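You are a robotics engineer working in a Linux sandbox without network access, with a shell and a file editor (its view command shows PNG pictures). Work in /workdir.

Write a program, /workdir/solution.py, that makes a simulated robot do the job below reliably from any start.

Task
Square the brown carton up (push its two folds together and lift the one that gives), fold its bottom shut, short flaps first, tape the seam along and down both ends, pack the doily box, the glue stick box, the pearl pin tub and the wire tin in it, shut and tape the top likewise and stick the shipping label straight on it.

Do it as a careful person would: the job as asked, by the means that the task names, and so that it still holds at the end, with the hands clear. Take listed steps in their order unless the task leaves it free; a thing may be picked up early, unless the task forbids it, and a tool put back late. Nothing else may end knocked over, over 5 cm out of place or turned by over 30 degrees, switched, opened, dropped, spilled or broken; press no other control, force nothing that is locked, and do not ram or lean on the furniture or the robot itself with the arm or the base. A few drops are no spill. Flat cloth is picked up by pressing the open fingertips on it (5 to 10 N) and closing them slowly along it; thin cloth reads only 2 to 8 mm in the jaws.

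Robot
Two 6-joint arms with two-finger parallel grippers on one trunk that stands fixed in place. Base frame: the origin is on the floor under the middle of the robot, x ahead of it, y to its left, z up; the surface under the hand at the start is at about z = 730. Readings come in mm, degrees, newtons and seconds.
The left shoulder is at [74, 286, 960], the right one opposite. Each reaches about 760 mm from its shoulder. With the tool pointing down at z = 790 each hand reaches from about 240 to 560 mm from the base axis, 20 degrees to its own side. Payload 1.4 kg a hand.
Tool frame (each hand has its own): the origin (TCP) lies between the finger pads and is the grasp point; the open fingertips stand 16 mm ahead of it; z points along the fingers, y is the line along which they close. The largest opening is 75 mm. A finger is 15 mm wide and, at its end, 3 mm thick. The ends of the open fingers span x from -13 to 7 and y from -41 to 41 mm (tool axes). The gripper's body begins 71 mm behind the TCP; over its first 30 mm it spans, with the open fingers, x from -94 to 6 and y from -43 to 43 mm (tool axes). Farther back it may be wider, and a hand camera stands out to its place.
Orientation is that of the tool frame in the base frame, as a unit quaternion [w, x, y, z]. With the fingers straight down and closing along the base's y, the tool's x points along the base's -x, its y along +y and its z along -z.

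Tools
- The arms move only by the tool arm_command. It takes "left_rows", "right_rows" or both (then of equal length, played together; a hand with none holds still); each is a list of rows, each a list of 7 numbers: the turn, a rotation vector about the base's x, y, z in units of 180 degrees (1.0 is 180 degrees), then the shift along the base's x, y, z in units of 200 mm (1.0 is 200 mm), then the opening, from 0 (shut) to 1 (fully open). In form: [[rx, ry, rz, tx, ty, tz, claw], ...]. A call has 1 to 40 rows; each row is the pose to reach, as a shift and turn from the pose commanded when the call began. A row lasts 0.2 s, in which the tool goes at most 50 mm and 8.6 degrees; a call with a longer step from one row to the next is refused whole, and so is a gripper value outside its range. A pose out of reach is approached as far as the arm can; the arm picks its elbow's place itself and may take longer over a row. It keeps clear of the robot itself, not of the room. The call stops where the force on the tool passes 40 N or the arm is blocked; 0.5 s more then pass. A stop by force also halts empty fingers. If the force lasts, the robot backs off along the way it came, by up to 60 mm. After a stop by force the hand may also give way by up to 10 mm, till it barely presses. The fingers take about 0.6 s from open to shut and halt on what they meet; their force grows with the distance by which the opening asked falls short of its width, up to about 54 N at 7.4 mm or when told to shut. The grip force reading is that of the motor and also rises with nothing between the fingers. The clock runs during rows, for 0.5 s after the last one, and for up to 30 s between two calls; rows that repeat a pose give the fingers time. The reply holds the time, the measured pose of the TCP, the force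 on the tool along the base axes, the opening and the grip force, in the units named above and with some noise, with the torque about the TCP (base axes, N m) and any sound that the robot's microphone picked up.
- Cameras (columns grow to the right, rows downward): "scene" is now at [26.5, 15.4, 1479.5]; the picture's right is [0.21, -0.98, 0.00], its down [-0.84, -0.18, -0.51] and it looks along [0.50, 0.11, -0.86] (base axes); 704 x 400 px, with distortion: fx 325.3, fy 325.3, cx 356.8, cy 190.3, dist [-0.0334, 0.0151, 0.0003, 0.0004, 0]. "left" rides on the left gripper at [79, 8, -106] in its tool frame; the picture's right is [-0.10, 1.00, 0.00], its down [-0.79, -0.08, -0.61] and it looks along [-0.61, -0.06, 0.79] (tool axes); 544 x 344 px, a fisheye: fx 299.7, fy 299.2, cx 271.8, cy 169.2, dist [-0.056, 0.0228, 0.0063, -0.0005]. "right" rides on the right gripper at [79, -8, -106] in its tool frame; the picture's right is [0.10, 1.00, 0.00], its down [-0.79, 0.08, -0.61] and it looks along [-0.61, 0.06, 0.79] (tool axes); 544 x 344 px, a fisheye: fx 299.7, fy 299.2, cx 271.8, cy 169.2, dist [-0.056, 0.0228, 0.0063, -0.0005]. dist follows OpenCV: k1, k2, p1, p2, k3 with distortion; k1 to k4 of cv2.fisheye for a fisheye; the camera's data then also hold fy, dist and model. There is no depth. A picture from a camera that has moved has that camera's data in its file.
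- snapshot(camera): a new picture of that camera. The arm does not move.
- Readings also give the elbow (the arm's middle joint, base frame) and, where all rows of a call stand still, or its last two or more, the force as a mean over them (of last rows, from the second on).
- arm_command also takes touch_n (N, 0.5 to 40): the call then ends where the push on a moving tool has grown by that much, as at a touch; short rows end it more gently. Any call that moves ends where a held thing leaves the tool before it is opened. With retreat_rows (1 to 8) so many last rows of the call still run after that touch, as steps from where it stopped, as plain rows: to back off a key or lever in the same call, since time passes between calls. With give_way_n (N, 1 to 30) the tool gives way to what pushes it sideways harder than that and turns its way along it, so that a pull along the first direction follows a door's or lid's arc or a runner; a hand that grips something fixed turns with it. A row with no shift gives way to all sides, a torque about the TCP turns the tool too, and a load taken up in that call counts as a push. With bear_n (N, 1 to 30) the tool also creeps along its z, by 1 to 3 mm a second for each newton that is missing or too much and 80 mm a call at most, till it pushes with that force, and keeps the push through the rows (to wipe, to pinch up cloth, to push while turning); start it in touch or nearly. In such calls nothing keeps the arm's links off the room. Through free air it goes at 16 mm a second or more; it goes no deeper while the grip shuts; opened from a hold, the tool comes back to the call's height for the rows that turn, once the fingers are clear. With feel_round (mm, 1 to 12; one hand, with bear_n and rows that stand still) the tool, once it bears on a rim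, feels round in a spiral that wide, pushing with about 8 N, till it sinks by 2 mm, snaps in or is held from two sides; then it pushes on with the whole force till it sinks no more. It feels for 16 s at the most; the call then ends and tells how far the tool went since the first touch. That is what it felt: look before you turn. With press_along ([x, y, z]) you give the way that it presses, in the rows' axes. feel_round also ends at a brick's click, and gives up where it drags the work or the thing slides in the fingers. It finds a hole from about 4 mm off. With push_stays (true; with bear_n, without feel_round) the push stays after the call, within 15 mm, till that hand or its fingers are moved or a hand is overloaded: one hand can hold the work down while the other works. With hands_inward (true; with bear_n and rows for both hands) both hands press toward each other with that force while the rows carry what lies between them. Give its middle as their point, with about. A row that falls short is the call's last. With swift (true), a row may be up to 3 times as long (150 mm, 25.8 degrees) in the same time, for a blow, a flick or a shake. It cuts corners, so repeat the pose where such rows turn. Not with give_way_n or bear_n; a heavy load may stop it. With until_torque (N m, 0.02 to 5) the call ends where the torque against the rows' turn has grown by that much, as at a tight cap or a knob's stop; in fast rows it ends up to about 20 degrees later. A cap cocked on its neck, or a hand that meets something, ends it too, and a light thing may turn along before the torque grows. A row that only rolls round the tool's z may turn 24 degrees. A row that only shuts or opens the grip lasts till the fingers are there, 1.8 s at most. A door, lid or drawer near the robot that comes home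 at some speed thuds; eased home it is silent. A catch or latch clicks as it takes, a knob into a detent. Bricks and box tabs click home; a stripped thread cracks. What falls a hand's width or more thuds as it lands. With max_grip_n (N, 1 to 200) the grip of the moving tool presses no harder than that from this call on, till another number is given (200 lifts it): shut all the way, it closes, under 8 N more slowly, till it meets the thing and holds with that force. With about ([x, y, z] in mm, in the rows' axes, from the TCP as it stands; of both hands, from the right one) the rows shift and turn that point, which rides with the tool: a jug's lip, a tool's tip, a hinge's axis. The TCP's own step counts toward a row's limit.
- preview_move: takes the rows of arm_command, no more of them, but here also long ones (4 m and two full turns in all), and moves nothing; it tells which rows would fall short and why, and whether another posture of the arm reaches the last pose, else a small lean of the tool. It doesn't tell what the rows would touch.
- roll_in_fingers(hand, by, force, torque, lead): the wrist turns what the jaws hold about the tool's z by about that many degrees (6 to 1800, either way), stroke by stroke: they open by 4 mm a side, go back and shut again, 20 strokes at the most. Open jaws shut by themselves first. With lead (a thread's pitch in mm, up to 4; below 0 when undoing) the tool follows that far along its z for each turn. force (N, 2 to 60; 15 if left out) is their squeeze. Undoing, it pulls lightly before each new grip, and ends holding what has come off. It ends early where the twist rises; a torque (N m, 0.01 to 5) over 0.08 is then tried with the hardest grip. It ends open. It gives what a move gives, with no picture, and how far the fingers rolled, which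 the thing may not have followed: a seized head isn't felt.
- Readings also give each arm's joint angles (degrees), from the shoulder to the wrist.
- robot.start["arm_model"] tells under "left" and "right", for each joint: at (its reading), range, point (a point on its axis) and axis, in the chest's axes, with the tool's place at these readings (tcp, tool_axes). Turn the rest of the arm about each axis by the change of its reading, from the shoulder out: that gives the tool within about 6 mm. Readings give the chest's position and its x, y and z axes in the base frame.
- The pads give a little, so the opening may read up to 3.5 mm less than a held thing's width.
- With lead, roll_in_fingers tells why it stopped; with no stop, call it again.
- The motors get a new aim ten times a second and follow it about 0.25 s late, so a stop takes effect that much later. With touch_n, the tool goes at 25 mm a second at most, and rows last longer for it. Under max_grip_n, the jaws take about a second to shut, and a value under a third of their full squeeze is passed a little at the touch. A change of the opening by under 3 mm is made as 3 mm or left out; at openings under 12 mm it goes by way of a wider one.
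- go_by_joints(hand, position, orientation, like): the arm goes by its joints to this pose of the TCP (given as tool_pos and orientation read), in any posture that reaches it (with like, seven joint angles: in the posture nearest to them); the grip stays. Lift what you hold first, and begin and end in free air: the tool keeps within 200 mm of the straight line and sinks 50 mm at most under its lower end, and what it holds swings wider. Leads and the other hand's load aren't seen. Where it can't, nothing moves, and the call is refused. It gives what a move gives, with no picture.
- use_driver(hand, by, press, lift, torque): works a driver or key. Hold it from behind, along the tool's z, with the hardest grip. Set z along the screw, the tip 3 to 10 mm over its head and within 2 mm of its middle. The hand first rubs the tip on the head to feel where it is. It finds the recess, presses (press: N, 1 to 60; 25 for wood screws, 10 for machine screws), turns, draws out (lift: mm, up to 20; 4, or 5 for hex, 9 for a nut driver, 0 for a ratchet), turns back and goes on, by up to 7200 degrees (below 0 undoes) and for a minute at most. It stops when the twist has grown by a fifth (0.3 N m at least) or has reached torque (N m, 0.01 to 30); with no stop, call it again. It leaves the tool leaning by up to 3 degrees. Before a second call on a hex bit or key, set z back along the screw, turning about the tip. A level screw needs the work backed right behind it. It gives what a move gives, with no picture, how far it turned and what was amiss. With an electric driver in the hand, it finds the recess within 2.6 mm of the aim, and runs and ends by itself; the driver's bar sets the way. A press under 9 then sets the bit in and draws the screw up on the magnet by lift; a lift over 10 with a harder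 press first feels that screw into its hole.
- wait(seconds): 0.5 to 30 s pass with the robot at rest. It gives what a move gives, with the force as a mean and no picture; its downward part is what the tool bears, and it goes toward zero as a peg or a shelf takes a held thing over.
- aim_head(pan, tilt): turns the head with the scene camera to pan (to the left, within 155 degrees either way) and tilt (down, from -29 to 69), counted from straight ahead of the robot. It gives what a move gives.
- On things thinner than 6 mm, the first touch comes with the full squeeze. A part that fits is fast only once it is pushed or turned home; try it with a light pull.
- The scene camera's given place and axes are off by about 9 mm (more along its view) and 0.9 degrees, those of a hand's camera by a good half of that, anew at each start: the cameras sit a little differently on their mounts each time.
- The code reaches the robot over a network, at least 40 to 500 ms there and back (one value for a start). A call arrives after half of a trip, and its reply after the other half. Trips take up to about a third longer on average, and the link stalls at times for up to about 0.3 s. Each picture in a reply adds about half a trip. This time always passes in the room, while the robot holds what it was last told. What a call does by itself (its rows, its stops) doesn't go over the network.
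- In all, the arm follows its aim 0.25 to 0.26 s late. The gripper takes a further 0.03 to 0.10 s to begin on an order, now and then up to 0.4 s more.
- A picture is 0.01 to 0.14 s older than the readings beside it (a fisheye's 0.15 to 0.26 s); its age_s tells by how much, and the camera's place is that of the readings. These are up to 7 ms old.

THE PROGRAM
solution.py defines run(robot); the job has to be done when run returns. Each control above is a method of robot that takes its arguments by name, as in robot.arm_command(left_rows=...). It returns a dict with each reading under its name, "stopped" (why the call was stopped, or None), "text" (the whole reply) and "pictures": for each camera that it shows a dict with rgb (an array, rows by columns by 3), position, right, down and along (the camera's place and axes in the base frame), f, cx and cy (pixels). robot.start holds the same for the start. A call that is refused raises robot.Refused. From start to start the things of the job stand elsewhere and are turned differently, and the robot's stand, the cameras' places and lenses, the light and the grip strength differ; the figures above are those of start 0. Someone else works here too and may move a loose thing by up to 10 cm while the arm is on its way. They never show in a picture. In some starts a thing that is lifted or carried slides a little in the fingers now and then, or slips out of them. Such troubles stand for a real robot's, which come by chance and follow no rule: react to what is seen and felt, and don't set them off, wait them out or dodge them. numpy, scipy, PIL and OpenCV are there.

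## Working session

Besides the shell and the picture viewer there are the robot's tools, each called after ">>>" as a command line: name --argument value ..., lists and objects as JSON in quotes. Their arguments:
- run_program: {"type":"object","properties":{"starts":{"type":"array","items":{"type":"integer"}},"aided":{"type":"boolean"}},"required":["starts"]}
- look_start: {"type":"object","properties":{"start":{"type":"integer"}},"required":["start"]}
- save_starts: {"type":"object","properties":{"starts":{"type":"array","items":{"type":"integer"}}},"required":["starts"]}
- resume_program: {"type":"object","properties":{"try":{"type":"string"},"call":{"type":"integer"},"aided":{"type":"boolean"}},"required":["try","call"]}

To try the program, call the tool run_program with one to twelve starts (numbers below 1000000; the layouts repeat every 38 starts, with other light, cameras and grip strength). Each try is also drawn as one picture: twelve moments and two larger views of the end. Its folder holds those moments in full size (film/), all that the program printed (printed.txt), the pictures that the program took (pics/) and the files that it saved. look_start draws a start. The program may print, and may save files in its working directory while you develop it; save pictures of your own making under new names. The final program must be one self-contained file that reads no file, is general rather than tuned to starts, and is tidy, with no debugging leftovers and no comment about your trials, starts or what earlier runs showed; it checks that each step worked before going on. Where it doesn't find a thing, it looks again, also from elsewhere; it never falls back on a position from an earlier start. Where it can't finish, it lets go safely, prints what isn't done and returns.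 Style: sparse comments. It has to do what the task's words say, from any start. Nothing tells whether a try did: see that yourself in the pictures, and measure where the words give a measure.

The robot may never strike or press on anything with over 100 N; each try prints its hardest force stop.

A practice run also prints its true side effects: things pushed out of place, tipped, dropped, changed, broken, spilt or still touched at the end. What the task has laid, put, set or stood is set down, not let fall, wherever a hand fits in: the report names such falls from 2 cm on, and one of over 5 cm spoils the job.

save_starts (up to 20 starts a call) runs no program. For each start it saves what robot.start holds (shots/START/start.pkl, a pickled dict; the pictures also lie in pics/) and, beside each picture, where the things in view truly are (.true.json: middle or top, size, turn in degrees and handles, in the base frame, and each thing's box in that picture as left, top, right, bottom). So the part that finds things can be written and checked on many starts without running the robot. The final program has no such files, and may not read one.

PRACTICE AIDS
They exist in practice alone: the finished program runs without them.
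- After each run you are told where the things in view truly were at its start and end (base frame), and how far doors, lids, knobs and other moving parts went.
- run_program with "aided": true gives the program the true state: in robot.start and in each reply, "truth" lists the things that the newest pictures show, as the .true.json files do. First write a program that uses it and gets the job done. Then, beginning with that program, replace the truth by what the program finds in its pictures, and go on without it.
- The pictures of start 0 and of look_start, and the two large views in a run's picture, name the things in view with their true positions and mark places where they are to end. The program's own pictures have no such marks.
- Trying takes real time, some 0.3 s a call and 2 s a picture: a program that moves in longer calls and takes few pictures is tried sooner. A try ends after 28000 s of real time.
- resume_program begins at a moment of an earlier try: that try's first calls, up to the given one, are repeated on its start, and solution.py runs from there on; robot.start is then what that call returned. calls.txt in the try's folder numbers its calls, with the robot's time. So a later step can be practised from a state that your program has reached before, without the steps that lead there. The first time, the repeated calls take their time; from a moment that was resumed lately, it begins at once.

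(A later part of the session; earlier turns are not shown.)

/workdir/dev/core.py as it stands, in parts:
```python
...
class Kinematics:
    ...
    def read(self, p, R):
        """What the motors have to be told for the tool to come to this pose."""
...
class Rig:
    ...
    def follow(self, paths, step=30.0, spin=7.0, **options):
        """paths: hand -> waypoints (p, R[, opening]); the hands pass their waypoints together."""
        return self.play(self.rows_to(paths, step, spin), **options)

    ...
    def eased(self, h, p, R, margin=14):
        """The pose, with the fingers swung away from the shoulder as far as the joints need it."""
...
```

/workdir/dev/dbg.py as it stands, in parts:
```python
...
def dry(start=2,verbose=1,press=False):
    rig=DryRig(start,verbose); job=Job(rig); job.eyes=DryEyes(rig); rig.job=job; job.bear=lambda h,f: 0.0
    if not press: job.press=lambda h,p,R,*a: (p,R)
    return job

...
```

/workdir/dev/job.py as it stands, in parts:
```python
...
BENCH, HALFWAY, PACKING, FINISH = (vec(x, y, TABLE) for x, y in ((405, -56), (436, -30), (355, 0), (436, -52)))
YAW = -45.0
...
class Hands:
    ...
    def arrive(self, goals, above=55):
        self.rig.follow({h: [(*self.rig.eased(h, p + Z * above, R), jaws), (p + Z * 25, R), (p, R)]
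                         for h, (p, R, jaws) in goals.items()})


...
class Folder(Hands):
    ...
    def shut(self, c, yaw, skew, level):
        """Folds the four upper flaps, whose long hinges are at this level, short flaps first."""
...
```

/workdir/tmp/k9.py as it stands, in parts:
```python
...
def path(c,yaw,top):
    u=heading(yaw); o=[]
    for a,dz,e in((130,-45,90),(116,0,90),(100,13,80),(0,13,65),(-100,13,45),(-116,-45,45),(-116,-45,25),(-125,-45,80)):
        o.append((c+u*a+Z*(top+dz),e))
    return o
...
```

```bash
cd /workdir; cat dev/tape.py dev/main.py
```

```text
from job import *

# In the gun's frame, whose origin is its middle at the handle's height.
ROLLER, ROLL, GUN_CENTRE = vec(140.5, -49.5, 0), vec(36.5, 10, 0), vec(20, -5, 0)
TAPING_GRIP = vec(-50, -17, 2), down(180, -20)
FLIPPING_GRIP, FLIPPED_GRIP = (vec(-105, 17, 1), down(0, 40)), (vec(-105, -17, 1), down(180, -25))
FLIPPING = vec(420, -430, 1040)
HANDLE, GUN_WEIGHT = 29.0, 4.3


def gun_grip(gun, grip):
    """The right hand's pose on the gun, which lies at this place."""
    T = turn(Z, gun[1])
    return gun[0] + Z * HANDLE + T @ grip[0], T @ grip[1]


def seam_share(view, c, yaw, level):
    """How much of the seam shows tape."""
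    right, _, area = view.inside('tape', c + block(0, 0, 190, 20, level + 2, level + 2) @ turn(Z, yaw).T)
    return right / area


def leg_share(view, c, yaw, level, side):
    """How much of the lane down an end wall has a stronger colour than the card beside it."""
    def warmth(*across):
        pts = [[(side * (LENGTH / 2 + BOARD), y, level - depth) for y in across] for depth in range(8, 34, 3)]
        px = view.cam.project(c + np.array(pts) @ turn(Z, yaw).T)
        return np.median(map_coordinates(view.cam.warmth, px.T[::-1], order=1), 0)

    return np.mean(warmth(*range(-12, 13, 3)) > 1.12 * np.median(warmth(*range(-60, -39, 3))))


class Taper(Dragger):
    hold = None  # the tool's pose in the gun's frame while the gun is in the hand

    def gun_fits(self, gun, grip, blocks, lie=GUN, heights=(0, 70)):
        p, R = gun_grip(gun, grip)
        return self.fits('right', [(p + Z * up, R) for up in heights], 55, np.vstack([blocks, prisms(lie, *gun)[1:]]))

    def gun_grips(self, gun, lie, blocks):
        """The grips by which the gun can be lifted from this place, the best first."""
        if footprint(prisms(lie, *gun))[:, 0].min() < 168:
            return []
        across = -17 if lie == GUN else 17
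        grips = [(self.gun_fits(gun, (vec(x, across, 1), down(way, pitch)), blocks, lie), abs(x) / 2 + abs(pitch - usual) / 3,
                  vec(x, across, 1), down(way, pitch))
                 for x, (way, usual), pitch in product((-60, -80, -100), ((0, 25), (180, -20)), (-20, -5, 10, 25, 40, 55))]
        return [g[2:] for g in sorted(grips, key=lambda g: g[1] - g[0]) if g[0] >= 0]

    def parking(self, near, grips):
        """A place near this one where the gun can be laid down with one of these grips and taken for taping; and that grip."""
        eyes = self.eyes
        fixed = eyes.blocks(GUN, CARTON, FLAT, *SIZE)
        avoid = np.vstack([turning_zone(), fixed])
        items = [footprint(prisms(name, *eyes.places[name])) for name in SIZE if name in eyes.places]
        inside = room_in(eyes.extent)
        spots = []
        for way, x, y in product((64, 72, 56), range(300, 661, 20), range(-600, -219, 20)):
            roll = vec(x, y, TABLE)
            park = roll - turn(Z, way) @ ROLL, way
            body = prisms(GUN, *park)
            if inside[cells(roll)] > 48 and gaps(footprint(body), avoid).min() > 14:
                spots.append((np.linalg.norm(roll - near[0] - turn(Z, near[1]) @ ROLL) + abs(way - 64) * 2
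                              + 70 * sum(gaps(p, body).min() < 18 for p in items), park))
        parks = [park for _, park in sorted(spots, key=lambda s: s[0])
                 if min(self.rig.kin['right'].margin(p + Z * up, R) for p, R in [gun_grip(park, TAPING_GRIP)] for up in (0, 80, 150)) > 7]
        lie = eyes.lies[GUN]
        if lie != GUN:
            parks = [park for park in parks
                     if self.gun_fits(park, FLIPPING_GRIP, fixed, lie) > 6 and self.gun_fits(park, FLIPPED_GRIP, fixed) > 6]
        for grip, park in product(grips, parks):
            if self.gun_fits(park, grip, fixed, lie, (0, 80, 150)) > 3:
                return park, grip
        raise Stuck('there is no room to turn the tape gun round')

    def take_gun(self, grip):
        rig, eyes = self.rig, self.eyes
        p, R = gun_grip(eyes.places[GUN], grip)
        high = 150 if gaps(np.linspace(rig.aim['right'][0], p + Z * 150, 9), eyes.blocks(GUN)).min() > 90 else 240
        rig.follow({'right': [(*rig.eased('right', p + Z * high, R, 6), 70), (p + Z * 55, R)]}, step=45, spin=8)
        c, yaw = gun = eyes.confirm('right', GUN)
        p, R = gun_grip(gun, grip)
        if not rig.feel('right', [(p + rig.lag('right') * [1, 1, 0], R, 55)], 15, 8):
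            rig.settle('right', p, step=4, touch_n=15)
        if rig.pose('right')[0][2] > p[2] + 8:
            raise Upset("the hand met something over the gun's handle")
        rig.grip('right', 0)
        if not 12 < rig.opening('right') < 30:
            raise Upset("the gun's handle isn't in the fingers")
        p, R = rig.pose('right')
        T = turn(Z, bearing(R[:, 1]) - bearing(grip[1][:, 1]))
        at = T.T @ (p - c - Z * HANDLE)
        self.hold_gun((vec(at[0], grip[0][1], at[2]), T.T @ R))
        rig.move('right', p + Z * 70, R, step=15, carrying=True)

    def hold_gun(self, grip):
        self.hold = grip
        self.rig.kin['right'].load = (GUN_WEIGHT, grip[1].T @ (GUN_CENTRE - grip[0])) if grip else (0.0, 0 * Z)

    def carry_gun(self, gun):
        """Brings the gun over a place, high enough for what stands on the way."""
        rig = self.rig
        start, goal = rig.aim['right'], gun_grip(gun, self.hold)
        body = (footprint(prisms(self.eyes.lies[GUN], Z * TABLE, 0), 40) - Z * (TABLE + HANDLE) - self.hold[0]) @ self.hold[1]
        for up in (70, 130, 190, 250):
            ends = [(p * [1, 1, 0] + Z * (goal[0][2] + up), R) for p, R in (start, goal)]
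            way = [rig.kin['right'].between(*ends, t) for t in np.linspace(0, 1, 12)]
            if min(gaps(p + body @ R.T, self.eyes.blocks(GUN)).min() for p, R in way) > 12:
                break
        rig.follow({'right': [rig.eased('right', *end, 3) for end in ends]}, carrying=True)

    def flip_gun(self, yaw):
        """Lets the upturned gun swing down between the loosened fingers, and brings it up on their other side."""
        rig = self.rig
        out = bearing(FLIPPING - rig.kin['right'].base)
        rig.follow({'right': [(rig.aim['right'][0] + Z * 70, down(yaw - 15, 35)), (FLIPPING, down(out, 25))]}, carrying=True)
        for force in (36, 24, 15, 9):
            rig.grip('right', 0, force)
            rig.wait(0.8)
        rig.move('right', FLIPPING, down(out, 73), spin=4)
        rig.wait(1)
        rig.grip('right', 0)
        if rig.opening('right') < 12:
            raise Upset('the gun has slipped out')
        self.hold_gun((self.hold[0] * [1, -1, 1], FLIPPED_GRIP[1]))
        self.eyes.lies[GUN] = GUN
        swing = ((0, 55, -10), (0.15, 40, -35), (0.3, 28, -60), (0.5, 15, -95), (0.7, 0, -130), (1, -25, -170))
        rig.follow({'right': [(FLIPPING + Z * up, down(out + (yaw - 180 - out) * t, pitch)) for t, pitch, up in swing]},
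                   spin=5, carrying=True)

    def lay_gun(self, gun):
        rig = self.rig
        p, R = gun_grip(gun, self.hold)
        rig.follow({'right': [(p + Z * 70, R), (p + Z * 46, R), (p + Z * 22, R)]}, step=22, carrying=True)
        rig.feel('right', [(p + rig.lag('right') * [1, 1, 0], R)], 15, 8)
        self.hold_gun(None)
        self.eyes.places[GUN] = gun
        rig.move('right', *rig.pose('right'))
        rig.grip('right', 55)
        rig.rise('right', 90, step=20)

    def tape(self, c, yaw, level, flaps):
        """Runs the gun up the right wall, along the seam and down the left wall, while the left hand holds the carton."""
        rig = self.rig
        u, v = axes(yaw)
        top = c + Z * (level + BOARD / 2)
        end = LENGTH / 2 + BOARD + 13
        low, offset = -55 if level == TALL else -45, 0.0

        def gun(along, up, tilt, force=0 * Z):
            x = -tilted(Z, -u, tilt)
            G = np.column_stack([x, cross(-v, x), -v])
            at = top + u * (along + np.interp(along, (-end, end), (0.4, 1)) * offset) + Z * up
            return self.press('right', at + G @ (self.hold[0] - ROLLER), G @ self.hold[1], force, at)

        def roller():
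            p, R = rig.pose('right')
            return turn(Z, -yaw) @ (p + R @ self.hold[1].T @ (ROLLER - self.hold[0]) - top)

        def across(up, force=0 * Z, slant=0, aside=0):
            R, tip = turn(u, -slant) @ down(yaw, 42), top - u * 65 + v * aside + Z * up
            return *self.press('left', tip - R[:, 2] * 16 - R[:, 0] * 7, R, force, tip), 56 + slant

        def beside(up, force=0 * Z):
            R, tip = down(yaw, 44, -35), top - u * 55 + v * 58 + Z * up
            return *self.press('left', tip - R[:, 2] * 16, R, force, tip), 0

        def draw(holder, *way):
            rig.follow({'right': [gun(*w) for w in way],
                        'left': [holder(rest, -Z * 14 - 0.8 * u * np.dot(w[3], u)) for w in way]}, step=7, carrying=True)

        rig.shift('right', Z * 70, carrying=True)
        rig.follow({'left': [across(130)]}, step=40)
        self.eyes.expect(lambda *at: upright(*at, level, flaps), c, yaw, 90)
        # The far finger sweeps in from the side, so that it catches its flap however far that has sprung back.
        rig.follow({'left': [across(up, slant=15, aside=aside) for up, aside in ((90, 22), (58, 22), (58, 0))]}, step=20)
        rig.follow({'left': [across(up, -Z * f, slant) for up, f, slant in ((35, 2, 6), (15, 10, 0), (9, 14, 0))]}, step=8)
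        rest, rig.heard = 9 + self.bear('left', 20), ''
        rig.follow({'right': [gun(end + 70, 60, -5), gun(end + 35, low, -10)]}, carrying=True)
        draw(across, (end + 12, low, -10, 0 * Z), (end, low, -10, -u * 6))
        offset = np.clip(roller()[0] + 5 - end, -14, 8)  # the wall tells where the roller truly is
        trace('wall', roller(), rig.force('right') @ u)
        draw(across, (end, -15, -10, -u * 6), (end, -5, -8, -u * 2), (end - 2, 8, -3, 0 * Z), (end - 10, 18, 3, 0 * Z))
        for inward in (30, 46):
            draw(across, (end - inward + 8, 18, 6, 0 * Z), (end - inward, 18, 8, 0 * Z), (end - inward - 2, 13, 10, -Z * 6))
            trace('top', roller(), rig.force('right'))
            if roller()[2] > 3:
                break
        draw(across, (15, 13, 10, -Z * 6))
        if 'rip' not in rig.heard:
            raise Upset("the tape doesn't unwind")
        p, R = across(50)[:2]
        rig.follow({'left': [across(0), across(25), (p - u * 30 + v * 30, R), beside(45)]}, step=14)
        rig.follow({'left': [beside(12), beside(7, -Z * 14)]}, step=8)
        rest = 7 + self.bear('left', 16)
        draw(beside, (-50, 13, 22, -Z * 6), (-85, 13, 32, -Z * 6))
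        low += (sunk := np.clip(roller()[2] - 11, -8, 8))
        draw(beside, (-96, 13, 36, -Z * 5), (-106, 13, 41, -Z * 4), (-end - 3, 12, 46, 0 * Z), (-end - 12, -2, 51, 0 * Z),
             (-end - 8, sunk - 21, 55, 0 * Z))
        draw(beside, (-end, sunk - 21, 55, u * 5))
        draw(beside, (-end, low, 55, u * 5))
        trace('left wall', roller(), rig.force('right') @ u, sunk)
        # Tilting the gun back brings its blade onto the tape.
        for tilt in (48, 42, 36, 30):
            draw(beside, (-end, low, tilt, u * 4))
        draw(beside, (-end - 25, low, 30, 0 * Z))
        rig.follow({'left': [beside(0), beside(40), rig.eased('left', beside(70)[0] + v * 70 - u * 20, beside(70)[1])]})
        self.home('left')
        rig.follow({'right': [gun(-end - 25, 40, 20), gun(0, 70, 10), gun(200, 70, 0)]}, carrying=True)

    def taped(self, c, yaw, level):
        """The shares of the seam and of the lanes down the left and the right wall that show tape."""
        shares = [seam_share(self.eyes.look(), c, yaw, level)]
        for h, along, across, way in (('left', -188, 0, 0), ('right', 170, -40, 140)):
            p = c + turn(Z, yaw) @ vec(along, across, level + 35)
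            self.rig.follow({h: [(*self.rig.eased(h, p + Z * up, down(yaw + way, 15)), 75) for up in (60, 0)]}, step=45, spin=8)
            shares.append(leg_share(self.eyes.view(h), c, yaw, level, SIDE[h]))
            self.home(h)
        return shares
from pack import *


class Job(Folder, Taper, Packer, Labeller):
    def __init__(self, rig):
        super().__init__(rig, Eyes(rig))
        self.carton = None  # its place and skew when last seen
        self.gun_home = self.gun_park = None
        self.gathered = set()

    def attempt(self, step, *args, times=7):
        """Runs a step again, from a fresh look, as often as it is upset."""
        for _ in range(times):
            try:
                return step(*args)
            except Upset as upset:
                reason = str(upset)
                self.withdraw()
        raise Stuck(reason)

    def withdraw(self):
        """Puts down what is held, frees the fingers and brings both hands home."""
        rig = self.rig
        for _ in range(3):
            try:
                rig.wait(1.5)
                if self.held and rig.opening(HAND_FOR[self.held[0]]) > SIZE[self.held[0]][1] - 8:
                    h, (c, way) = HAND_FOR[self.held[0]], self.eyes.places[self.held[0]]
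                    p, R = self.holding(c, way)
                    rig.follow({h: [rig.eased(h, p + Z * max(25, rig.aim[h][0][2] - p[2]), R), (p + Z * 25, R)]})
                    self.set_down(c, way, 25)
                self.held = None
                if self.hold and rig.opening('right') > 10:
                    rig.rise('right', 80)
                    self.park_gun()
                self.hold_gun(None)
                rig.follow({h: [(*rig.pose(h), min(75, rig.opening(h) + 12))] * 2 for h in HANDS}, max_grip_n=200)
                rig.follow({h: [(rig.aim[h][0] + Z * 30 - rig.aim[h][1][:, 2] * 25, rig.aim[h][1])] if rig.aim[h][0][2] < 990
                            else [rig.aim[h]] for h in HANDS}, step=12)
                return self.home()
            except Upset:
                continue

    def fitted(self, shape, view, loose=()):
        """A shape of the carton fitted to the picture, near its last place or else wherever there is card."""
        eyes = self.eyes
        found = eyes.carton(shape, [self.carton], loose, view)
        if found[4] < 0.6:
            c, yaw, skew = self.carton
            middle = corners(shape(*self.carton, *[loose][:len(loose) > 0])).mean(0)
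            blobs = [at for at, _ in view.blobs('card', middle[2] - TABLE, 1500) if eyes.on_table(at)]
            for at in blobs:
                guesses = [(c + (at - middle) * [1, 1, 0], yaw + more, skew) for more in (-30, 0, 30)]
                guesses += [(c, yaw, other) for other in (2, 30, 80) if shape is lying]
                found = max(found, eyes.carton(shape, guesses, loose, view), key=lambda fit: fit[4])
        return found

    def see(self, shape, loose=()):
        """Looks whether the carton has this shape, and keeps its place if so."""
        found = self.fitted(shape, self.eyes.look(), loose)
        if found[4] < 0.45:
            return None
        self.carton = found[:3]
        return found

    def standing(self, level, flaps, goal=None):
        """Where the upright carton is; it is brought to the goal first if it stands far from that."""
        for _ in range(3):
            found = self.see(lambda c, yaw, skew, flaps: upright(c, yaw, skew, level, flaps), flaps)
            if not found:
                raise Stuck("the carton doesn't stand as it should")
            c, yaw, skew = self.carton
            self.eyes.places[CARTON] = c, yaw
            if goal is None or (apart((c, yaw), (goal, YAW)) < (vec(15, 6) if goal is FINISH else vec(26, 9))).all():
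                return found
            self.slide(c, yaw, goal, level - 40, lambda: self.eyes.expect(lambda *at: upright(*at, level, flaps), c, yaw, skew))
            self.carton = goal, YAW, skew
            self.home()
        raise Upset("the carton can't be brought to its place")

    def at_packing(self, name):
        """The prisms that will stand about when this item is packed."""
        gone = list(BED)[:list(BED).index(name) + 1]
        gun = prisms(GUN, *self.gun_park or self.gun_home)
        return np.vstack([self.eyes.blocks(*gone, GUN, FLAT, CARTON), gun, prisms(CARTON, PACKING, YAW)])

    def make_way(self, zone, gather=False):
        """Moves the items out of the zone; with gather, also those that couldn't be taken from straight above."""
        eyes = self.eyes
        items = [name for name in SIZE if name in eyes.places]
        eyes.survey(items)
        for last in (False, True):
            for name in sorted(items, key=lambda name: eyes.places[name][0][0]):
                inside = gaps(footprint(prisms(name, *eyes.places[name])), zone).min() < 10
                if inside or gather and name not in self.gathered and not self.grasps(name, *eyes.places[name], UPRIGHT, self.at_packing(name)):
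                    if self.relocate(name, zone, self.at_packing(name)):
                        self.gathered.add(name)
                    elif inside and last:
                        raise (Upset if self.draw_out(name) else Stuck)(f"the {name} can't be moved out of the way")

    def get_ready(self):
        eyes = self.eyes
        self.home()
        eyes.survey([FLAT])
        eyes.calibrate()
        eyes.survey([FLAT, GUN, LABEL, POSTER, *SIZE])
        self.gun_home = eyes.places[GUN]
        self.carton = *eyes.places[FLAT], 2.0

    def squaring_place(self):
        """Near the usual one, with room for the hands beside what must stay where it is."""
        fixed = footprint(self.eyes.blocks(FLAT, *SIZE))
        spots = [(SQUARING[0] + vec(x, y, 0), SQUARING[1] + more) for x in (0, -12, 12) for y in range(0, 121, 10) for more in (0, -6, 6)]
        return max(spots, key=lambda at: 4 * min(gaps(fixed, squaring_zone(*at, 58)).min(), 14) - np.dot(apart(at, SQUARING), (0.3, 1)))

    def square(self):
        eyes = self.eyes
        for _ in range(5):
            if not self.see(lying):
                raise Stuck("the carton doesn't lie as it should")
            c, yaw, skew = self.carton
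            eyes.places[FLAT] = c, yaw
            if skew > 55:
                return
            goal = self.squaring_place()
            way = [prisms(FLAT, c + (goal[0] - c) * t, yaw + (goal[1] - yaw) * t) for t in (0.25, 0.5, 0.75)]
            self.make_way(np.vstack([*way, squaring_zone(*goal, 35), turning_zone()]))
            if (apart((c, yaw), goal) < vec(16, 6)).all():
                self.square_up(c, yaw)
                self.carton = c, yaw, 80.0
            else:
                self.slide_flat(c, yaw, *goal)
                self.carton = *goal, 2.0
            self.home()
        raise Stuck("the carton can't be squared up")

    def stand(self):
        self.eyes.places.pop(FLAT, None)
        if self.see(lying):
            c, yaw, skew = self.carton
            self.stand_up(c, yaw, TALL, BENCH, lambda: self.eyes.expect(lying, c, yaw, skew))
            self.home()
        self.carton = BENCH, YAW, 85.0
        self.standing(TALL, OPEN)

    def shut_flaps(self, level, goal):
        self.shut(*self.standing(level, OPEN, goal)[:3], level)
        self.home()
        self.carton = *self.carton[:2], 90.0
        self.standing(level, SPRUNG)

    def park(self):
        """Gets the gun to lie, out of the carton's way, so that it can be taken with the grip for taping."""
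        eyes = self.eyes
        for _ in range(6):
            gun, lie = eyes.find(GUN), eyes.lies[GUN]
            fixed = eyes.blocks(GUN, *SIZE)
            if self.gun_park and (apart(gun, self.gun_park) < vec(18, 6)).all():
                if lie == GUN:
                    return
                self.take_gun(FLIPPING_GRIP)
                self.flip_gun(gun[1])
                self.lay_gun(self.gun_park)
            elif grips := self.gun_grips(gun, lie, fixed):
                self.gun_park, grip = self.parking(self.gun_park or gun, grips)
                hands = under([gun_grip(gun, grip), gun_grip(self.gun_park, TAPING_GRIP)], 35)
                self.make_way(np.vstack([prisms(GUN, *self.gun_park), prisms(lie, *self.gun_park), hands, turning_zone()]), gather=True)
                self.take_gun(grip)
                self.carry_gun(self.gun_park)
                self.lay_gun(self.gun_park)
            elif plan := self.drag_plan(GUN, vec(*prisms(lie, *gun)[1, :2], TABLE + 57), lambda *at: self.gun_grips(at, lie, fixed), fixed):
                way = [prisms(lie, gun[0] + plan[-1] * t, gun[1]) for t in np.linspace(0.2, 1, 5)]
                self.make_way(np.vstack([*way, turning_zone()]))
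                self.drag(GUN, *plan)
            else:
                break
            self.home()
        raise Stuck("the tape gun can't be got at")

    def park_gun(self):
        p, R = gun_grip(self.gun_park, self.hold)
        self.rig.move('right', *self.rig.eased('right', p + Z * 200, R, 6), carrying=True)
        self.lay_gun(self.gun_park)

    def tape_seam(self, level, goal):
        self.standing(level, SPRUNG)
        self.park()
        c, yaw, _, flaps, _ = self.standing(level, SPRUNG, goal)
        self.take_gun(TAPING_GRIP)
        self.tape(c, yaw, level, flaps)
        self.park_gun()
        self.home()
        if min(self.taped(*self.standing(level, SHUT)[:2], level)) < 0.75:
            raise Upset("the tape doesn't run along the whole seam and down both ends")

    def turn_over(self):
        eyes = self.eyes

        def on_end(*at):
            return upright(*at, TALL, SHUT)

        for _ in range(10):
            view = eyes.look()
            (c, yaw, skew, _, agreement), shape = max(((self.fitted(shape, view), shape) for shape in (on_end, tipped)),
                                                      key=lambda fit: fit[0][4])
            if agreement < 0.45:
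                raise Stuck("the carton doesn't stand as it should")
            self.carton = c, yaw, skew
            if shape is on_end and seam_share(view, c, yaw, TALL) < 0.5:
                return
            check = partial(eyes.expect, shape, c, yaw, skew)
            due, height = (BENCH, 105) if shape is on_end else (HALFWAY, 73)
            if (apart((c, yaw), (due, YAW)) > vec(26, 9)).any():
                self.slide(c, yaw, due, height, check)
            elif shape is on_end:
                self.tip(c, yaw, check)
                due = HALFWAY
            else:
                self.stand_up(c, yaw, LOW, PACKING, check)
                due = PACKING
            self.carton = due, YAW, 90.0
            self.home()
        raise Stuck("the carton can't be turned over")

    def pack(self, name):
        eyes = self.eyes
        for _ in range(6):
            c, yaw, skew = self.standing(LOW, OPEN, PACKING)[:3]
            if not eyes.note(eyes.look(), name) or gaps(eyes.places[name][0], prisms(CARTON, c, yaw)) < 12:
                if self.packed(name, c, yaw):
                    return
                eyes.find(name)
            if ways := self.grasps(name, *eyes.places[name], UPRIGHT, eyes.blocks(name)):
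                self.take(name, *ways[0])
                self.stow(c, yaw, lambda: eyes.expect(lambda *at: upright(*at, LOW, OPEN), c, yaw, skew))
                if self.packed(name, c, yaw):
                    return
            elif not self.relocate(name, prisms(CARTON, c, yaw), eyes.blocks(name)) and not self.draw_out(name):
                break
        raise Stuck(f"the {name} can't be brought into the carton")

    def return_gun(self):
        eyes = self.eyes
        self.park()
        blocks = eyes.blocks(GUN)
        for grip in self.gun_grips(eyes.places[GUN], GUN, blocks):
            if self.gun_fits(self.gun_home, grip, blocks) >= 0:
                self.take_gun(grip)
                self.carry_gun(self.gun_home)
                self.lay_gun(self.gun_home)
                self.home()
                if (apart(eyes.find(GUN), self.gun_home) > vec(25, 12)).any():
                    raise Upset("the tape gun isn't back at its place")
                return

    def label(self):
        eyes = self.eyes
        for _ in range(4):
            turned, share = paper_on(eyes.look(), *self.standing(LOW, SHUT)[:2])
            trace('label', turned, share)
            if share > 0.3:
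                if share < 0.85 or abs(turned) > 8:
                    raise Stuck("the label doesn't lie straight on the carton")
                return
            self.standing(LOW, SHUT, FINISH)
            eyes.find(LABEL)
            hold = self.take_label()
            self.see(lambda *at: upright(*at, LOW, SHUT))
            self.lay_label(*self.carton[:2], hold)
            self.home()
        raise Stuck("the label can't be brought onto the carton")

    def steps(self):
        return [('finding the things', self.get_ready),
                ('squaring the carton up', self.square),
                ('standing the carton up', self.stand),
                ('folding the bottom shut', self.shut_flaps, TALL, BENCH),
                ('getting the tape gun ready', self.park),
                ('taping the bottom', self.tape_seam, TALL, BENCH),
                ('turning the carton over', self.turn_over),
                *((f'packing the {name}', self.pack, name) for name in BED),
                ('folding the top shut', self.shut_flaps, LOW, FINISH),
                ('taping the top', self.tape_seam, LOW, FINISH),
                ('sticking the label on', self.label),
                ('putting the tape gun back', self.return_gun)]


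def run(robot):
    job = Job(Rig(robot))
    steps = job.steps()
    for k, (_, *step) in enumerate(steps):
        try:
            job.attempt(*step)
        except (Stuck, robot.Refused) as reason:
            job.withdraw()
            print(f'Stopped: {reason}. Not done:', ', '.join(step[0] for step in steps[k:]))
            return
    print('The carton is packed, taped and labelled.')
```

```bash
cd /workdir; cat /tmp/t.py; cat dev/dbg.py
```

```text
import sys; sys.path.insert(0,'/workdir/dev')
from dbg import *
for level,c in ((TALL,BENCH),(LOW,FINISH)):
    job=dry(2,1); job.snagged=True; job.rig.jaws={h:75 for h in HANDS}
    print('shut',level); job.shut(c,YAW,85,level); print(job.rig.worst)
    job=dry(2,1); job.half_shut=True; print('half'); job.shut(c,YAW,85,level); print(job.rig.worst)
    job=dry(2,1); job.hold=TAPING_GRIP; job.rig.aim['right']=gun_grip((vec(455,-420,800),64),TAPING_GRIP)
    print('tape')
    try: job.tape(c,YAW,level,SPRUNG)
    except Upset: pass
    print(job.rig.worst)
from main import *
import pickle, os, json, glob, sys, time, traceback, inspect
np.set_printoptions(precision=1, suppress=True, linewidth=200)
TRUTH_NAME={UPTURNED_GUN:'teal tape gun',DOILIES:DOILIES,GLUE:GLUE,TUB:TUB,TIN:TIN,GUN:'teal tape gun',LABEL:LABEL,FLAT:'brown carton'}
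class Halt(Exception): pass
LOG=[]
def log(*a,show=False):
    line=' '.join(str(x) for x in a); LOG.append(line)
    if show: print(line)
def where():
    f=[x for x in inspect.stack(0) if x.filename.endswith(('job.py','tape.py','pack.py','main.py','eyes.py'))]
    return '<'.join(f'{x.function}:{x.lineno}' for x in f[:2])
class Spy:
    """Wraps the robot: logs each call, keeps truth."""
    def __init__(s, robot):
        s.r=robot; s.start=robot.start; s.Refused=robot.Refused; s.n=0; s.truth={}; s.fresh=set(); s.time=0; s.peak=0
        s._t(robot.start)
    def _t(s,r):
        if r.get('pictures'): s.fresh={t['name'] for t in r.get('truth',[]) or []}
        for t in r.get('truth',[]) or []: s.truth[t['name']]=t
    def __getattr__(s,name):
        f=getattr(s.r,name)
        def g(**k):
            r=f(**k); s.n+=1; s._t(r); s.time=r.get('time',s.time)
            if r.get('heard'): log(f'  #{s.n} HEARD',r['heard'],where(),show=not set(map(str,np.ravel(r['heard'])))<={'rip','snap'} and 'thud' in str(r['heard']))
            if name=='go_by_joints':
                h=k['hand']; d=np.array(r[h+'_tool_pos'])-s.last[h+'_tool_pos']
                if np.abs(d).max()>4: log(f'  #{s.n} anchor {h} moved {d}',where())
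            elif name not in('snapshot','preview_move','aim_head'):
                s.last=r
                hs=[h for h in HANDS if h+'_rows' in k or k.get('hand')==h]
                o={a:b for a,b in k.items() if not a.endswith('_rows') and a not in ('like','position','orientation','hand')}
                line=f'  #{s.n} {where()} {o if o else ""} '
                for h in hs or HANDS:
                    line+=f"{h[0].upper()} {np.array(r[h+'_tool_pos'])} F{np.array(r[h+'_ft_force'])} o{r[h+'_opening']} "
                known=('left_','right_','chest','head','time','text','truth','pictures','stopped','heard')
                ex={a:b for a,b in r.items() if not a.startswith(known) and 'joints allow' not in a}
                bad=any('out of reach' in a or 'leant' in a for a in r) or bool(r['stopped'] and 'as much as was asked' not in r['stopped'])
                log(line, (r['stopped'] or '').replace('; the commanded pose now lies on the row\'s line, as far along as the tool got',' [line]').replace('the force on the tool changed by as much as was asked','touch'), ex or '',show=bad)
            return r
        return g
def load_cam(path):
    d=json.load(open(path+'.json')); d['rgb']=cv2.imread(path+'.png')[...,::-1]
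    return Camera(d,os.path.basename(path).split('_')[1])
def rectify(cam,z,x0,x1,y0,y1,s=2.0,grid=50):
    xs=np.arange(x1,x0,-1/s); ys=np.arange(y1,y0,-1/s)
    P=np.stack([*np.meshgrid(xs,ys,indexing='ij'),np.full((len(xs),len(ys)),z)],-1)
    px=cam.project(P).astype(np.float32)
    im=cv2.remap(np.ascontiguousarray(cam.rgb[...,::-1]),px[...,0],px[...,1],cv2.INTER_CUBIC)
    if grid:
        ov=im.copy()
        for x in np.arange(math.ceil(x0/grid)*grid,x1,grid):
            r=int((x1-x)*s); cv2.line(ov,(0,r),(im.shape[1],r),(255,255,255),1); cv2.putText(im,str(int(x)),(0,r-2),0,0.4,(0,0,255),1); cv2.putText(ov,str(int(x)),(0,r-2),0,0.4,(0,0,255),1)
        for y in np.arange(math.ceil(y0/grid)*grid,y1,grid):
            c=int((y1-y)*s); cv2.line(ov,(c,0),(c,im.shape[0]),(255,255,255),1); cv2.putText(im,str(int(y)),(c+1,10),0,0.4,(0,0,255),1); cv2.putText(ov,str(int(y)),(c+1,10),0,0.4,(0,0,255),1)
        im=cv2.addWeighted(im,0.6,ov,0.4,0)
    return im
def tile(ims,c):
    H=max(i.shape[0] for i in ims); W=max(i.shape[1] for i in ims); rows=(len(ims)+c-1)//c
    m=np.zeros((rows*H,c*W,3),np.uint8)
    for k,i in enumerate(ims): m[k//c*H:k//c*H+i.shape[0],k%c*W:k%c*W+i.shape[1]]=i
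    return m
def carton_state(T):
    o=[]; c=T.get('brown carton')
    if c: o.append(f"c{[round(x) for x in c['centre']]} y{c['yaw']:.0f} t{c['tilt']}")
    for n,t in sorted(T.items()):
        if 'now' in t and abs(t['now'])>1.5 and 'back wall' not in n and 'right wall' not in n: o.append(''.join(w[0] for w in n.split()[2:])+f"={t['now']:.0f}")
    return ' '.join(o)
def true_carton(T):
    """place as the shapes count it"""
    t=T['brown carton']; skew=T.get('brown carton left wall',{}).get('now',2.0); c=vec(*t['centre'][:2],730); z=t['centre'][2]; yaw=t['yaw']
    if z<745 and t['tilt'] is not None and 'brown carton left top flap' in T and 'brown carton right top flap' in T and skew<20:
        yaw=bearing(np.subtract(T['brown carton right top flap']['centre'],T['brown carton left top flap']['centre']))
    if z<745 or z>865: return c,yaw,skew
    if z<800: return c-heading(yaw+180-skew)*71.75,yaw,180-skew
    return c+heading(yaw+skew)*71.75,yaw,skew
def offline_kin(s=2):
    st=pickle.load(open(f'/workdir/shots/{s}/start.pkl','rb'))
    return {h:Kinematics(st['arm_model'][h],np.array(st['chest position'])) for h in HANDS}
def hand_points(jaws=75):
    g=jaws/2; P=[]
    for s in(-1,1):
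        for x,z,t in((7,16,3),(-8,16,3),(-29,-5,10),(-50,-27,16),(-72,-36,19),(-94,-45,23),(-94,-60,23),(7,-60,23),(7,-48,23),(7,-16,13)):
            P+=[(x,s*g,z),(x,s*(g+t),z)]
        P+=[(x,s*43,z) for x in(-94,-44,6) for z in(-60,-82)]
        P+=[(95,s*20,-119),(79,s*20,-103),(79,s*20,-135),(40,0,-117)]
    P+=[(-44+30*math.cos(a),30*math.sin(a),z) for a in np.arange(0,6.2,.785) for z in(-120,-165,-210)]
    return np.array(P,float)
def plate_clear(p,R,jaws=75):
    P=p+hand_points(jaws)@R.T
    return np.maximum(P[:,0]-160,P[:,2]-862).min()
def arm_spheres(kin,p,R,jaws):
    q,P=kin.solve(p,R)
    if q is None: return None
    _,_,ax,_=kin.forward(q); s,el,j4,w=P; d=unit(w-j4); n=ax[1]; a5=np.cross(d,n)
    L=lambda a,b,k: [a+(b-a)*t for t in np.linspace(0,1,k)]
    o=[(c,33.3) for c in L(w+a5*68+d*5.6,w+d*5.6,3)]+[(c,36) for c in L(j4,el,14)]+[(c,40) for c in L(el,s,10)]+[(el+unit(np.cross(j4-el,n))*25,85)]+[(j4+n*s*12+a5*3.6,43.3) for s in(-1,1)]
    o+=[(c,24) for c in L(w,p+R@vec(-44,0,-100),4)]+[(p+R@vec(a,s*40,-69),5) for a in np.linspace(-87,-3,4) for s in(-1,0,1)]
    o+=[(c,6) for s in(-1,1) for c in L(p+R@vec(0,s*(jaws/2+2),8),p+R@vec(-15,s*(jaws/2+12),-45),3)+[p+R@vec(-50,s*(jaws/2+12),-40),p+R@vec(-84,s*(jaws/2+12),-50)]]
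    o+=[(p+R@vec(79,0,-119),16),(p+R@vec(40,0,-117),10),(p+R@vec(-88,0,-100),10)]
    return np.array([a for a,b in o]),np.array([b for a,b in o])
GUN_SPHERES=np.array([(x,-17,0,17) for x in range(-145,-20,20)]+[(36.5+36*math.cos(a),10+36*math.sin(a),z,17) for a in np.arange(0,6.2,.785) for z in(-12,12)]+[(140.5,-49.5,z,13) for z in(-16,16)]+[(105,-30,z,13) for z in(-16,16)])
def arm_gap(K,left,right,hold=None):
    A=arm_spheres(K['left'],*left);B=arm_spheres(K['right'],*right)
    if A is None or B is None: return -99
    if hold is not None:
        B=np.vstack([B[0],right[0]+(GUN_SPHERES[:,:3]-hold[0])@hold[1]@right[1].T]),np.r_[B[1],GUN_SPHERES[:,3]]
    return (np.linalg.norm(A[0][:,None]-B[0],axis=2)-A[1][:,None]-B[1]).min()

VIEWS={}
def watch(spy):
    """Logs what the eyes find beside the truth."""
    def wrap_(cls,name,after):
        f=getattr(cls,name); f=getattr(f,'plain',f)
        def g(s,*a,**k):
            t=time.process_time()
            try: r=f(s,*a,**k)
            except (Upset,Stuck) as e:
                after(s,a,e,time.process_time()-t); raise
            after(s,a,r,time.process_time()-t); return r
        g.plain=f; setattr(cls,name,g)
    def err(name,at):
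        t=spy.truth.get(TRUTH_NAME.get(name))
        if not t: return ''
        c,yaw=(true_carton(spy.truth)[:2] if name==FLAT else (vec(*t['centre']),t['yaw']))
        return f"err {(at[0]-c)[:2]} {0 if name in ROUND else wrap(at[1]-yaw,180):.1f}"+('' if t['name'] in spy.fresh else ' (old)')+(f" TILT {t['tilt']}" if name!=FLAT and (t['tilt'] or 0)>8 and name!=GUN else '')
    TRACE[:]=[lambda *a: log('  ~',*a,show=a[0]=='label' and a[2]>0.1)]
    play=getattr(Rig.play,'plain',Rig.play)
    def checked(s,tracks,*a,**k):
        at={h:(*s.aim[h],s.jaws[h]) for h in HANDS}; m=99; gap=pl=999; n=len(next(iter(tracks.values())))
        for i in sorted({*range(0,n,2),n-1}):
            for h,t in tracks.items(): at[h]=t[i]; m=min(m,s.kin[h].margin(*t[i][:2])); pl=min(pl,plate_clear(*t[i]))
            if np.linalg.norm(at['left'][0]-at['right'][0])<450: gap=min(gap,arm_gap(s.kin,at['left'],at['right'],spy.job.hold))
        if m<3 or gap<8 or pl<8: log(f'  ? #{spy.n+1} {where()} margin {m:.0f} gap {gap:.0f} plate {pl:.0f}')
        return play(s,tracks,*a,**k)
    checked.plain=play; Rig.play=checked
    def snap(s,a,cam,dt): VIEWS[spy.n]=dict(name=cam.name,p=cam.p,R=cam.R,truth={k:v for k,v in spy.truth.items() if k in spy.fresh},where=where(),hands={h:(*s.pose(h),s.opening(h)) for h in HANDS})
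    wrap_(Rig,'snap',snap)
    wrap_(View,'locate',lambda s,a,r,dt: log(f'@{spy.n} locate {a[0]} worth {r[0]:.2f} {r[1]}',err(a[0],place(r[1])),f'{dt:.1f}s'))
    wrap_(Eyes,'confirm',lambda s,a,r,dt: log(f'@{spy.n} confirm {a[1]}',r if isinstance(r,Exception) else '',err(a[1],s.places[a[1]])))
    def carton_(s,a,r,dt):
        o=''
        if 'brown carton' in spy.truth:
            c,yaw,sk=true_carton(spy.truth); o=f'err {(r[0]-c)[:2]} {wrap(r[1]-yaw,180):.1f} {r[2]-sk:.1f} | '+carton_state(spy.truth)
        log(f'@{spy.n} carton {r[0][:2]} {r[1]:.1f} skew {r[2]:.1f} {r[3]} agree {r[4]:.2f}',o,f'{dt:.1f}s')
    wrap_(Eyes,'carton',carton_)
    wrap_(Eyes,'expect',lambda s,a,r,dt: log(f'@{spy.n} expect',r if isinstance(r,Exception) else r-vec(*a[1][:2],a[2]),carton_state(spy.truth)))
    wrap_(Eyes,'solve',lambda s,a,r,dt: log(f'@{spy.n} solve',r if isinstance(r,Exception) else f'{r[1]:.2f} {r[0]}',f'{dt:.1f}s'))
    for cls,name in ((Taper,'taped'),(Packer,'packed'),(Labeller,'label_seen'),(Taper,'parking'),(Dragger,'drag_plan'),(Packer,'spot'),(Job,'squaring_place')):
        if hasattr(cls,name): wrap_(cls,name,lambda s,a,r,dt,name=name: log(f'@{spy.n} {name}',np.round(r,2).tolist() if name in('taped','label_seen') and not isinstance(r,Exception) else r,f'{dt:.1f}s',show=name in('taped','label_seen')))
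    for cls in (Upset,Stuck):
        def init(s,*a,cls=cls): Exception.__init__(s,*a); log(f'!! #{spy.n} {cls.__name__}',*[str(x)[:110] for x in a],where(),show=True)
        cls.__init__=init
def state_line(spy):
    T=spy.truth; o=carton_state(T)
    if 'brown carton' in T:
        c,yaw,_=true_carton(T); u,v=axes(yaw)
        for n in (*SIZE,LABEL):
            t=T.get(n)
            if t and np.linalg.norm(t['centre'][:2]-c[:2])<110: d=t['centre']-c; o+=f" | {n.split()[0]} {d@u:.0f},{d@v:.0f},{d[2]:.0f} y{wrap(t['yaw']-yaw,180):.0f} t{t['tilt']}"
    return o
def save(job,spy,name):
    rig=job.rig; keep=rig.robot,rig.state; rig.robot=None; rig.state={k:v for k,v in rig.state.items() if k!='pictures'}
    pickle.dump(dict(job=job,n=spy.n,truth=spy.truth),open(f'ck_{name}.pkl','wb')); rig.robot,rig.state=keep
def begin(robot,ck=None):
    spy=Spy(robot); watch(spy)
    if not ck: spy.job=Job(Rig(spy)); return spy,spy.job
    run,name=ck.split('/')
    d=pickle.load(open(run_dir(run)+f'/ck_{name}.pkl','rb'))
    job=spy.job=d['job']; fresh=Job(Rig.__new__(Rig)); job.__dict__={**fresh.__dict__,**job.__dict__}; job.eyes.__dict__={**fresh.eyes.__dict__,**job.eyes.__dict__}; job.rig.robot=spy; job.home=job.rig.home; job.rig.heard=''
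    if 'left_tool_pos' in robot.start: job.rig.state=robot.start
    spy.n=d['n']; spy.truth={**d['truth'],**spy.truth}
    return spy,job
def finish():
    open('log.txt','w').write('\n'.join(LOG)+'\n'); pickle.dump(VIEWS,open('views.pkl','wb')); LOG.clear(); VIEWS.clear()
def debug_run(robot,ck=None,last=99,brief=False,upset=0,before=None):
    spy,job=begin(robot,ck); first=int(ck.split('/')[1]) if ck else 0
    try:
        if before: before(job)
        if upset:
            rig=job.rig; spy.n=upset
            for h in HANDS: rig.aim[h],rig.order[h],rig.jaws[h]=rig.pose(h),rig.reading(h),rig.opening(h)
            job.withdraw()
        for k,(name,*step) in enumerate(job.steps()):
            if k<first: continue
            save(job,spy,k)
            log(f'== {k} {name} call {spy.n} t{spy.time:.0f} |',state_line(spy),show=not brief)
            if k>last: break
            job.attempt(*step)
        else: log('== done call',spy.n,f't{spy.time:.0f}',state_line(spy),show=True)
    except Stuck: log('STUCK in',k,name,state_line(spy),show=True)
    except Exception: log(traceback.format_exc()[-1500:],show=True)
    finally: finish()
def run_dir(run): return sorted(glob.glob(f'/workdir/runs/{run}_*' if '_' not in run else f'/workdir/runs/{run.replace("_","_start")}'))[-1]
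def old_cam(run,n):
    d=run_dir(run); V=pickle.load(open(d+'/views.pkl','rb')); rec=V[n]
    files=sorted((f for f in glob.glob(f"{d}/pics/*.png") if not os.path.basename(f).startswith('000')),key=lambda f:int(os.path.basename(f).split('_')[0]))
    cam=load_cam(files[len(files)-len(V)+list(V).index(n)][:-4]); cam.p,cam.R=rec['p'],rec['R']; assert cam.name==rec['name']
    return cam,rec
def old_job(run,k=None):
    d=run_dir(run)
    return pickle.load(open(sorted(glob.glob(d+'/ck_*.pkl'),key=os.path.getmtime)[-1] if k is None else f'{d}/ck_{k}.pkl','rb'))['job']
def old_view(run,n):
    """The View of call n of a run, with its calibrated pose and record."""
    cam,rec=old_cam(run,n); tints=old_job(run).eyes.tints
    return View(cam,tints[cam.name] if cam.name in tints else table_tint([cam])),rec

class DryRobot:
    """Follows each command perfectly."""
    Refused=Halt
class DryRig(Rig):
    def __init__(s,start=2,verbose=1):
        s.kin=offline_kin(start); s.aim=dict(HOME); s.jaws={h:75. for h in HANDS}; s.verbose=verbose; s.worst=[99,999,999]; s.state={}; s.robot=None; s.heard=''; s.job=None
    def pose(s,h): return s.aim[h]
    def force(s,h): return Z*0
    def opening(s,h): return s.jaws[h]
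    def wait(s,t): pass
    def home(s,*hands):
        for h in hands or HANDS: s.follow({h:[s.eased(h,s.aim[h][0]+Z*max(0,1000-s.aim[h][0][2]),s.aim[h][1]),HOME[h]]})
    def play(s,tracks,**o):
        m={h:99 for h in tracks}; gap=999; pl=999
        for i in range(len(next(iter(tracks.values())))):
            for h,t in tracks.items():
                s.aim[h],s.jaws[h]=t[i][:2],t[i][2]; m[h]=min(m[h],s.kin[h].margin(*t[i][:2])); pl=min(pl,plate_clear(*t[i]))
            gap=min(gap,arm_gap(s.kin,*[(*s.aim[h],s.jaws[h]) for h in HANDS],s.job.hold))
        s.worst=[min(s.worst[0],*m.values()),min(s.worst[1],gap),min(s.worst[2],pl)]
        if s.verbose and (s.verbose>1 or min(m.values())<8 or gap<25 or pl<15):
            print('  ',where(),{h[0]:round(v) for h,v in m.items()},'gap',round(gap),'plate',round(pl))
class DryEyes(Eyes):
    def expect(s,*a,**k): pass
    def confirm(s,h,name,trust=0): return s.places[name]
def dry(start=2,verbose=1,press=False):
    rig=DryRig(start,verbose); job=Job(rig); job.eyes=DryEyes(rig); rig.job=job; job.bear=lambda h,f: 0.0
    if not press: job.press=lambda h,p,R,*a: (p,R)
    return job

def spy_gun(pictures=True):
    """After each stroke with the gun: its true pose in the carton's frame."""
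    follow=getattr(Rig.follow,'plain',Rig.follow)
    def f(s,paths,*a,**k):
        r=follow(s,paths,*a,**k); spy=s.robot; w=where()
        if w.startswith(('draw','tape:')) and 'right' in paths and spy.job.hold:
            cam=s.snap('scene'); T=spy.truth; g=T['teal tape gun']; c,yaw,_=true_carton(T); u,v=axes(yaw)
            top=c+Z*((TALL if T['brown carton']['centre'][2]>820 else LOW)+BOARD/2)
            d=vec(*g['handles'][0])-g['centre']; t=math.degrees(math.atan2(-d@u,d[2]))+math.degrees(math.atan2(17,94))*-1
            x=-tilted(Z,-u,t); y=cross(-v,x); at=g['centre']+x*ROLLER[0]+y*ROLLER[1]-top
            p,R=s.pose('right'); G=R@spy.job.hold[1].T; est=p+G@(ROLLER-spy.job.hold[0])-top
            log(f'  g#{spy.n} {w} true {vec(at@u,at@v,at[2])} tilt {t:.0f} side {math.degrees(math.asin(unit(d)@v)):.0f} | est {vec(est@u,est@v,est[2])} tilt {math.degrees(math.atan2(G[:,0]@u,-G[2,0])):.0f} | F{s.force("right")@np.column_stack([u,v,Z])} ',show=True)
        return r
    f.plain=follow; Rig.follow=f
```

```bash
cd /workdir; cat > /tmp/t.py <<'E'
import sys; sys.path.insert(0,'/workdir/dev')
from dbg import *
for level,c in ((TALL,BENCH),(LOW,FINISH)):
  for sn in (False,True):
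    job=dry(2,1); job.snagged=sn; job.rig.jaws={h:75 for h in HANDS}
    print('shut',level,sn); job.shut(c,YAW,85,level); print(job.rig.worst)
E
python3 /tmp/t.py; sed -n 244,262p dev/job.py | cat -n | cut -c1-150
```

```text
shut 161.5 False
   arrive:69<crease_right:261 {'r': 18} gap 15 plate 154
[16.423887884528597, np.float64(14.737121682714019), np.float64(53.458369439657304)]
shut 161.5 True
   crease_right:255<shut:272 {'r': 9} gap -46 plate 169
   arrive:69<crease_right:256 {'r': 11} gap -34 plate 225
   arrive:69<crease_right:261 {'r': 18} gap 15 plate 154
[8.86669216810742, np.float64(-46.359722668810775), np.float64(53.458369439657304)]
shut 92.75 False
   arrive:69<crease_right:261 {'r': 24} gap 12 plate 168
[14.267284649231101, np.float64(11.647220798614612), np.float64(50.550775541957364)]
shut 92.75 True
   crease_right:255<shut:272 {'r': 12} gap -43 plate 179
   arrive:69<crease_right:256 {'r': 12} gap -34 plate 208
   arrive:69<crease_right:261 {'r': 24} gap 12 plate 168
[12.402325147841736, np.float64(-43.417074283787), np.float64(50.550775541957364)]
     1	
     2	        def astride_end(inward, up, jaws):
     3	            return short['right'] - u * inward + Z * up - R[:, 2] * 16 - R[:, 1] * jaws / 2, R, jaws
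     4	
     5	        first = {'right': astride_end(-28, 46, 70), 'left': (short['left'] + 45 * tilted(Z, -u, 6), down(yaw + skew, 20, -6), 70)}
     6	        rig.follow({h: [(*rig.eased(h, p + Z * 70, turned), jaws)] for h, (p, turned, jaws) in first.items()}, step=40)
     7	        self.eyes.expect(lambda *at: upright(*at, level, OPEN), c, yaw, skew)
     8	        self.arrive({h: first[h] for h in HANDS if h == 'left' or not self.snagged})
     9	        rig.grip('left', 0)
    10	        if self.snagged:  # long flaps that lean inward bar the short one's way
    11	            way = ((0, 125), (0, 60), (50, 60), (-50, 60), (0, 60), (0, 125))
    12	            rig.follow({'right': [rig.eased('right', c + u * 55 + v * aside + Z * (level + up), across, 6) for aside, up in way]}, step=20)
    13	            self.arrive({'right': first['right']}, 70)
    14	        self.fold('right', short['right'], -u, lambda tip, deg: (tip - R[:, 2] * 16 + u * 38, R, 70), 110, 'left', twist=90 - skew)
    15	        rig.follow({'right': [astride_end(36, -32, 50), astride_end(26, -38, 34), astride_end(16, -38, 18)]}, step=6, max_grip_n=200)
    16	        rig.wait(1.5)
    17	        rig.follow({'right': [astride_end(*k) for k in ((26, -38, 36), (38, -28, 56), (44, -8, 70), (44, 25, 70), (30, 95, 70))]}, step=14)
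    18	        self.arrive({'right': (c + Z * (level + 45) - v * (WIDTH + BOARD) / 2 + u * 62, across, 70)})
    19	        rig.grip('right', 0)
```

```bash
cd /workdir; python3 - <<'E'
p='dev/job.py'; s=open(p).read()
old=s[s.index("            way = ((0, 125), (0, 60), (50, 60)"):s.index("            self.arrive({'right': first['right']}, 70)")]
new='''            tips = [c + u * 70 + v * aside + Z * (level + up) for aside, up in ((0, 115), (0, 44), (88, 40), (-88, 40), (0, 44), (0, 115))]
            rig.follow({'right': [(*rig.eased('right', tip - R[:, 2] * 16, R, 6), 0) for tip in tips]}, step=20)
'''
s=s.replace(old,new); open(p,'w').write(s)
E
python3 /tmp/t.py; grep "^==" runs/111_start21/log.txt; grep -n "!!" runs/111_start21/log.txt | head -20
```

```text
shut 161.5 False
   arrive:69<crease_right:261 {'r': 18} gap 15 plate 154
[16.423887884528597, np.float64(14.737121682714019), np.float64(53.458369439657304)]
shut 161.5 True
   arrive:69<crease_right:261 {'r': 18} gap 15 plate 154
[16.423887884528597, np.float64(14.737121682714019), np.float64(53.458369439657304)]
shut 92.75 False
   arrive:69<crease_right:261 {'r': 24} gap 12 plate 168
[14.267284649231101, np.float64(11.647220798614612), np.float64(50.550775541957364)]
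shut 92.75 True
   arrive:69<crease_right:261 {'r': 24} gap 12 plate 168
[14.267284649231101, np.float64(11.647220798614612), np.float64(50.550775541957364)]
== 0 finding the things call 0 t0 | c[339, -26, 732] y-79 t0 lw=2
== 1 squaring the carton up call 66 t82 | c[339, -26, 732] y-79 t0 lw=2
== 2 standing the carton up call 110 t170 | c[373, -18, 732] y-87 t0 lw=81
== 3 folding the bottom shut call 124 t199 | c[346, -91, 846] y-45 t90 lw=77
== 4 getting the tape gun ready call 163 t274 | c[359, -106, 846] y-44 t90 bbf=32 btf=-2 fbf=52 lbf=89 lw=87 rbf=92
== 5 taping the bottom call 222 t376 | c[359, -106, 846] y-44 t90 bbf=32 fbf=52 lbf=89 lw=87 rbf=92
== 6 turning the carton over call 370 t685 | c[353, -106, 846] y-44 t90 bbf=90 btf=8 fbf=90 lbf=90 lw=90 rbf=91
== 7 packing the glue stick box call 394 t738 | c[405, 52, 777] y-45 t90 bbf=90 btf=8 fbf=90 lbf=90 lw=90 rbf=90
== 8 packing the doily box call 414 t775 | c[405, 52, 777] y-45 t90 bbf=90 btf=8 fbf=90 lbf=90 lw=90 rbf=90 | glue 3,39,18 y0 t0
== 9 packing the wire tin call 434 t812 | c[405, 51, 777] y-43 t90 bbf=90 btf=8 fbf=90 lbf=90 lw=90 rbf=90 | doily -29,-14,23 y-1 t4 | glue 2,40,18 y0 t0
== 10 packing the pearl pin tub call 454 t849 | c[404, 51, 777] y-43 t90 bbf=90 btf=7 fbf=90 lbf=90 lw=90 rbf=90 | doily -29,-13,23 y-1 t0 | glue 2,40,18 y0 t0 | wire -58,-13,52 y-79 t0
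== 11 folding the top shut call 474 t887 | c[404, 50, 777] y-43 t90 bbf=90 btf=6 fbf=90 lbf=90 lw=90 rbf=90 | doily -30,-14,23 y-1 t0 | glue 2,41,18 y0 t0 | pearl -0,-13,56 y-34 t0 | wire -60,-12,52 y-79 t0
== 12 taping the top call 523 t981 | c[475, 4, 777] y-45 t90 bbf=90 btf=51 fbf=90 ftf=50 lbf=90 ltf=87 lw=90 rbf=90 | doily -26,-14,23 y0 t4 | glue 3,42,18 y2 t0 | pearl 6,-12,54 y-33 t4 | wire -52,-13,53 y-78 t4
287:!! #278 Upset the tape doesn't run along the whole seam and down both ends tape_seam:194<attempt:15
310:!! #301 Upset stopped in row 4 (right hand): the held thing left the tool; the commanded pose is now the measured one take_gun:94<tape_seam:189
619:!! #584 Upset the tape doesn't run along the whole seam and down both ends tape_seam:194<attempt:15
709:!! #667 Upset the tape doesn't run along the whole seam and down both ends tape_seam:194<attempt:15
794:!! #748 Upset the tape doesn't run along the whole seam and down both ends tape_seam:194<attempt:15
807:!! #757 Upset stopped in row 6 (left hand): the force on the tool passed its limit at 40 N (the readings are from after the  go:304<carry:312
893:!! #826 Upset stopped in row 8 (right hand): the held thing left the tool; the commanded pose is now the measured one park_gun:182<tape_seam:191
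915:!! #847 Upset the tape gun has moved confirm:122<take_gun:81
942:!! #871 Upset the gun's handle isn't in the fingers take_gun:89<park:168
947:!! #876 Stuck the gun's handle isn't in the fingers attempt:19
```

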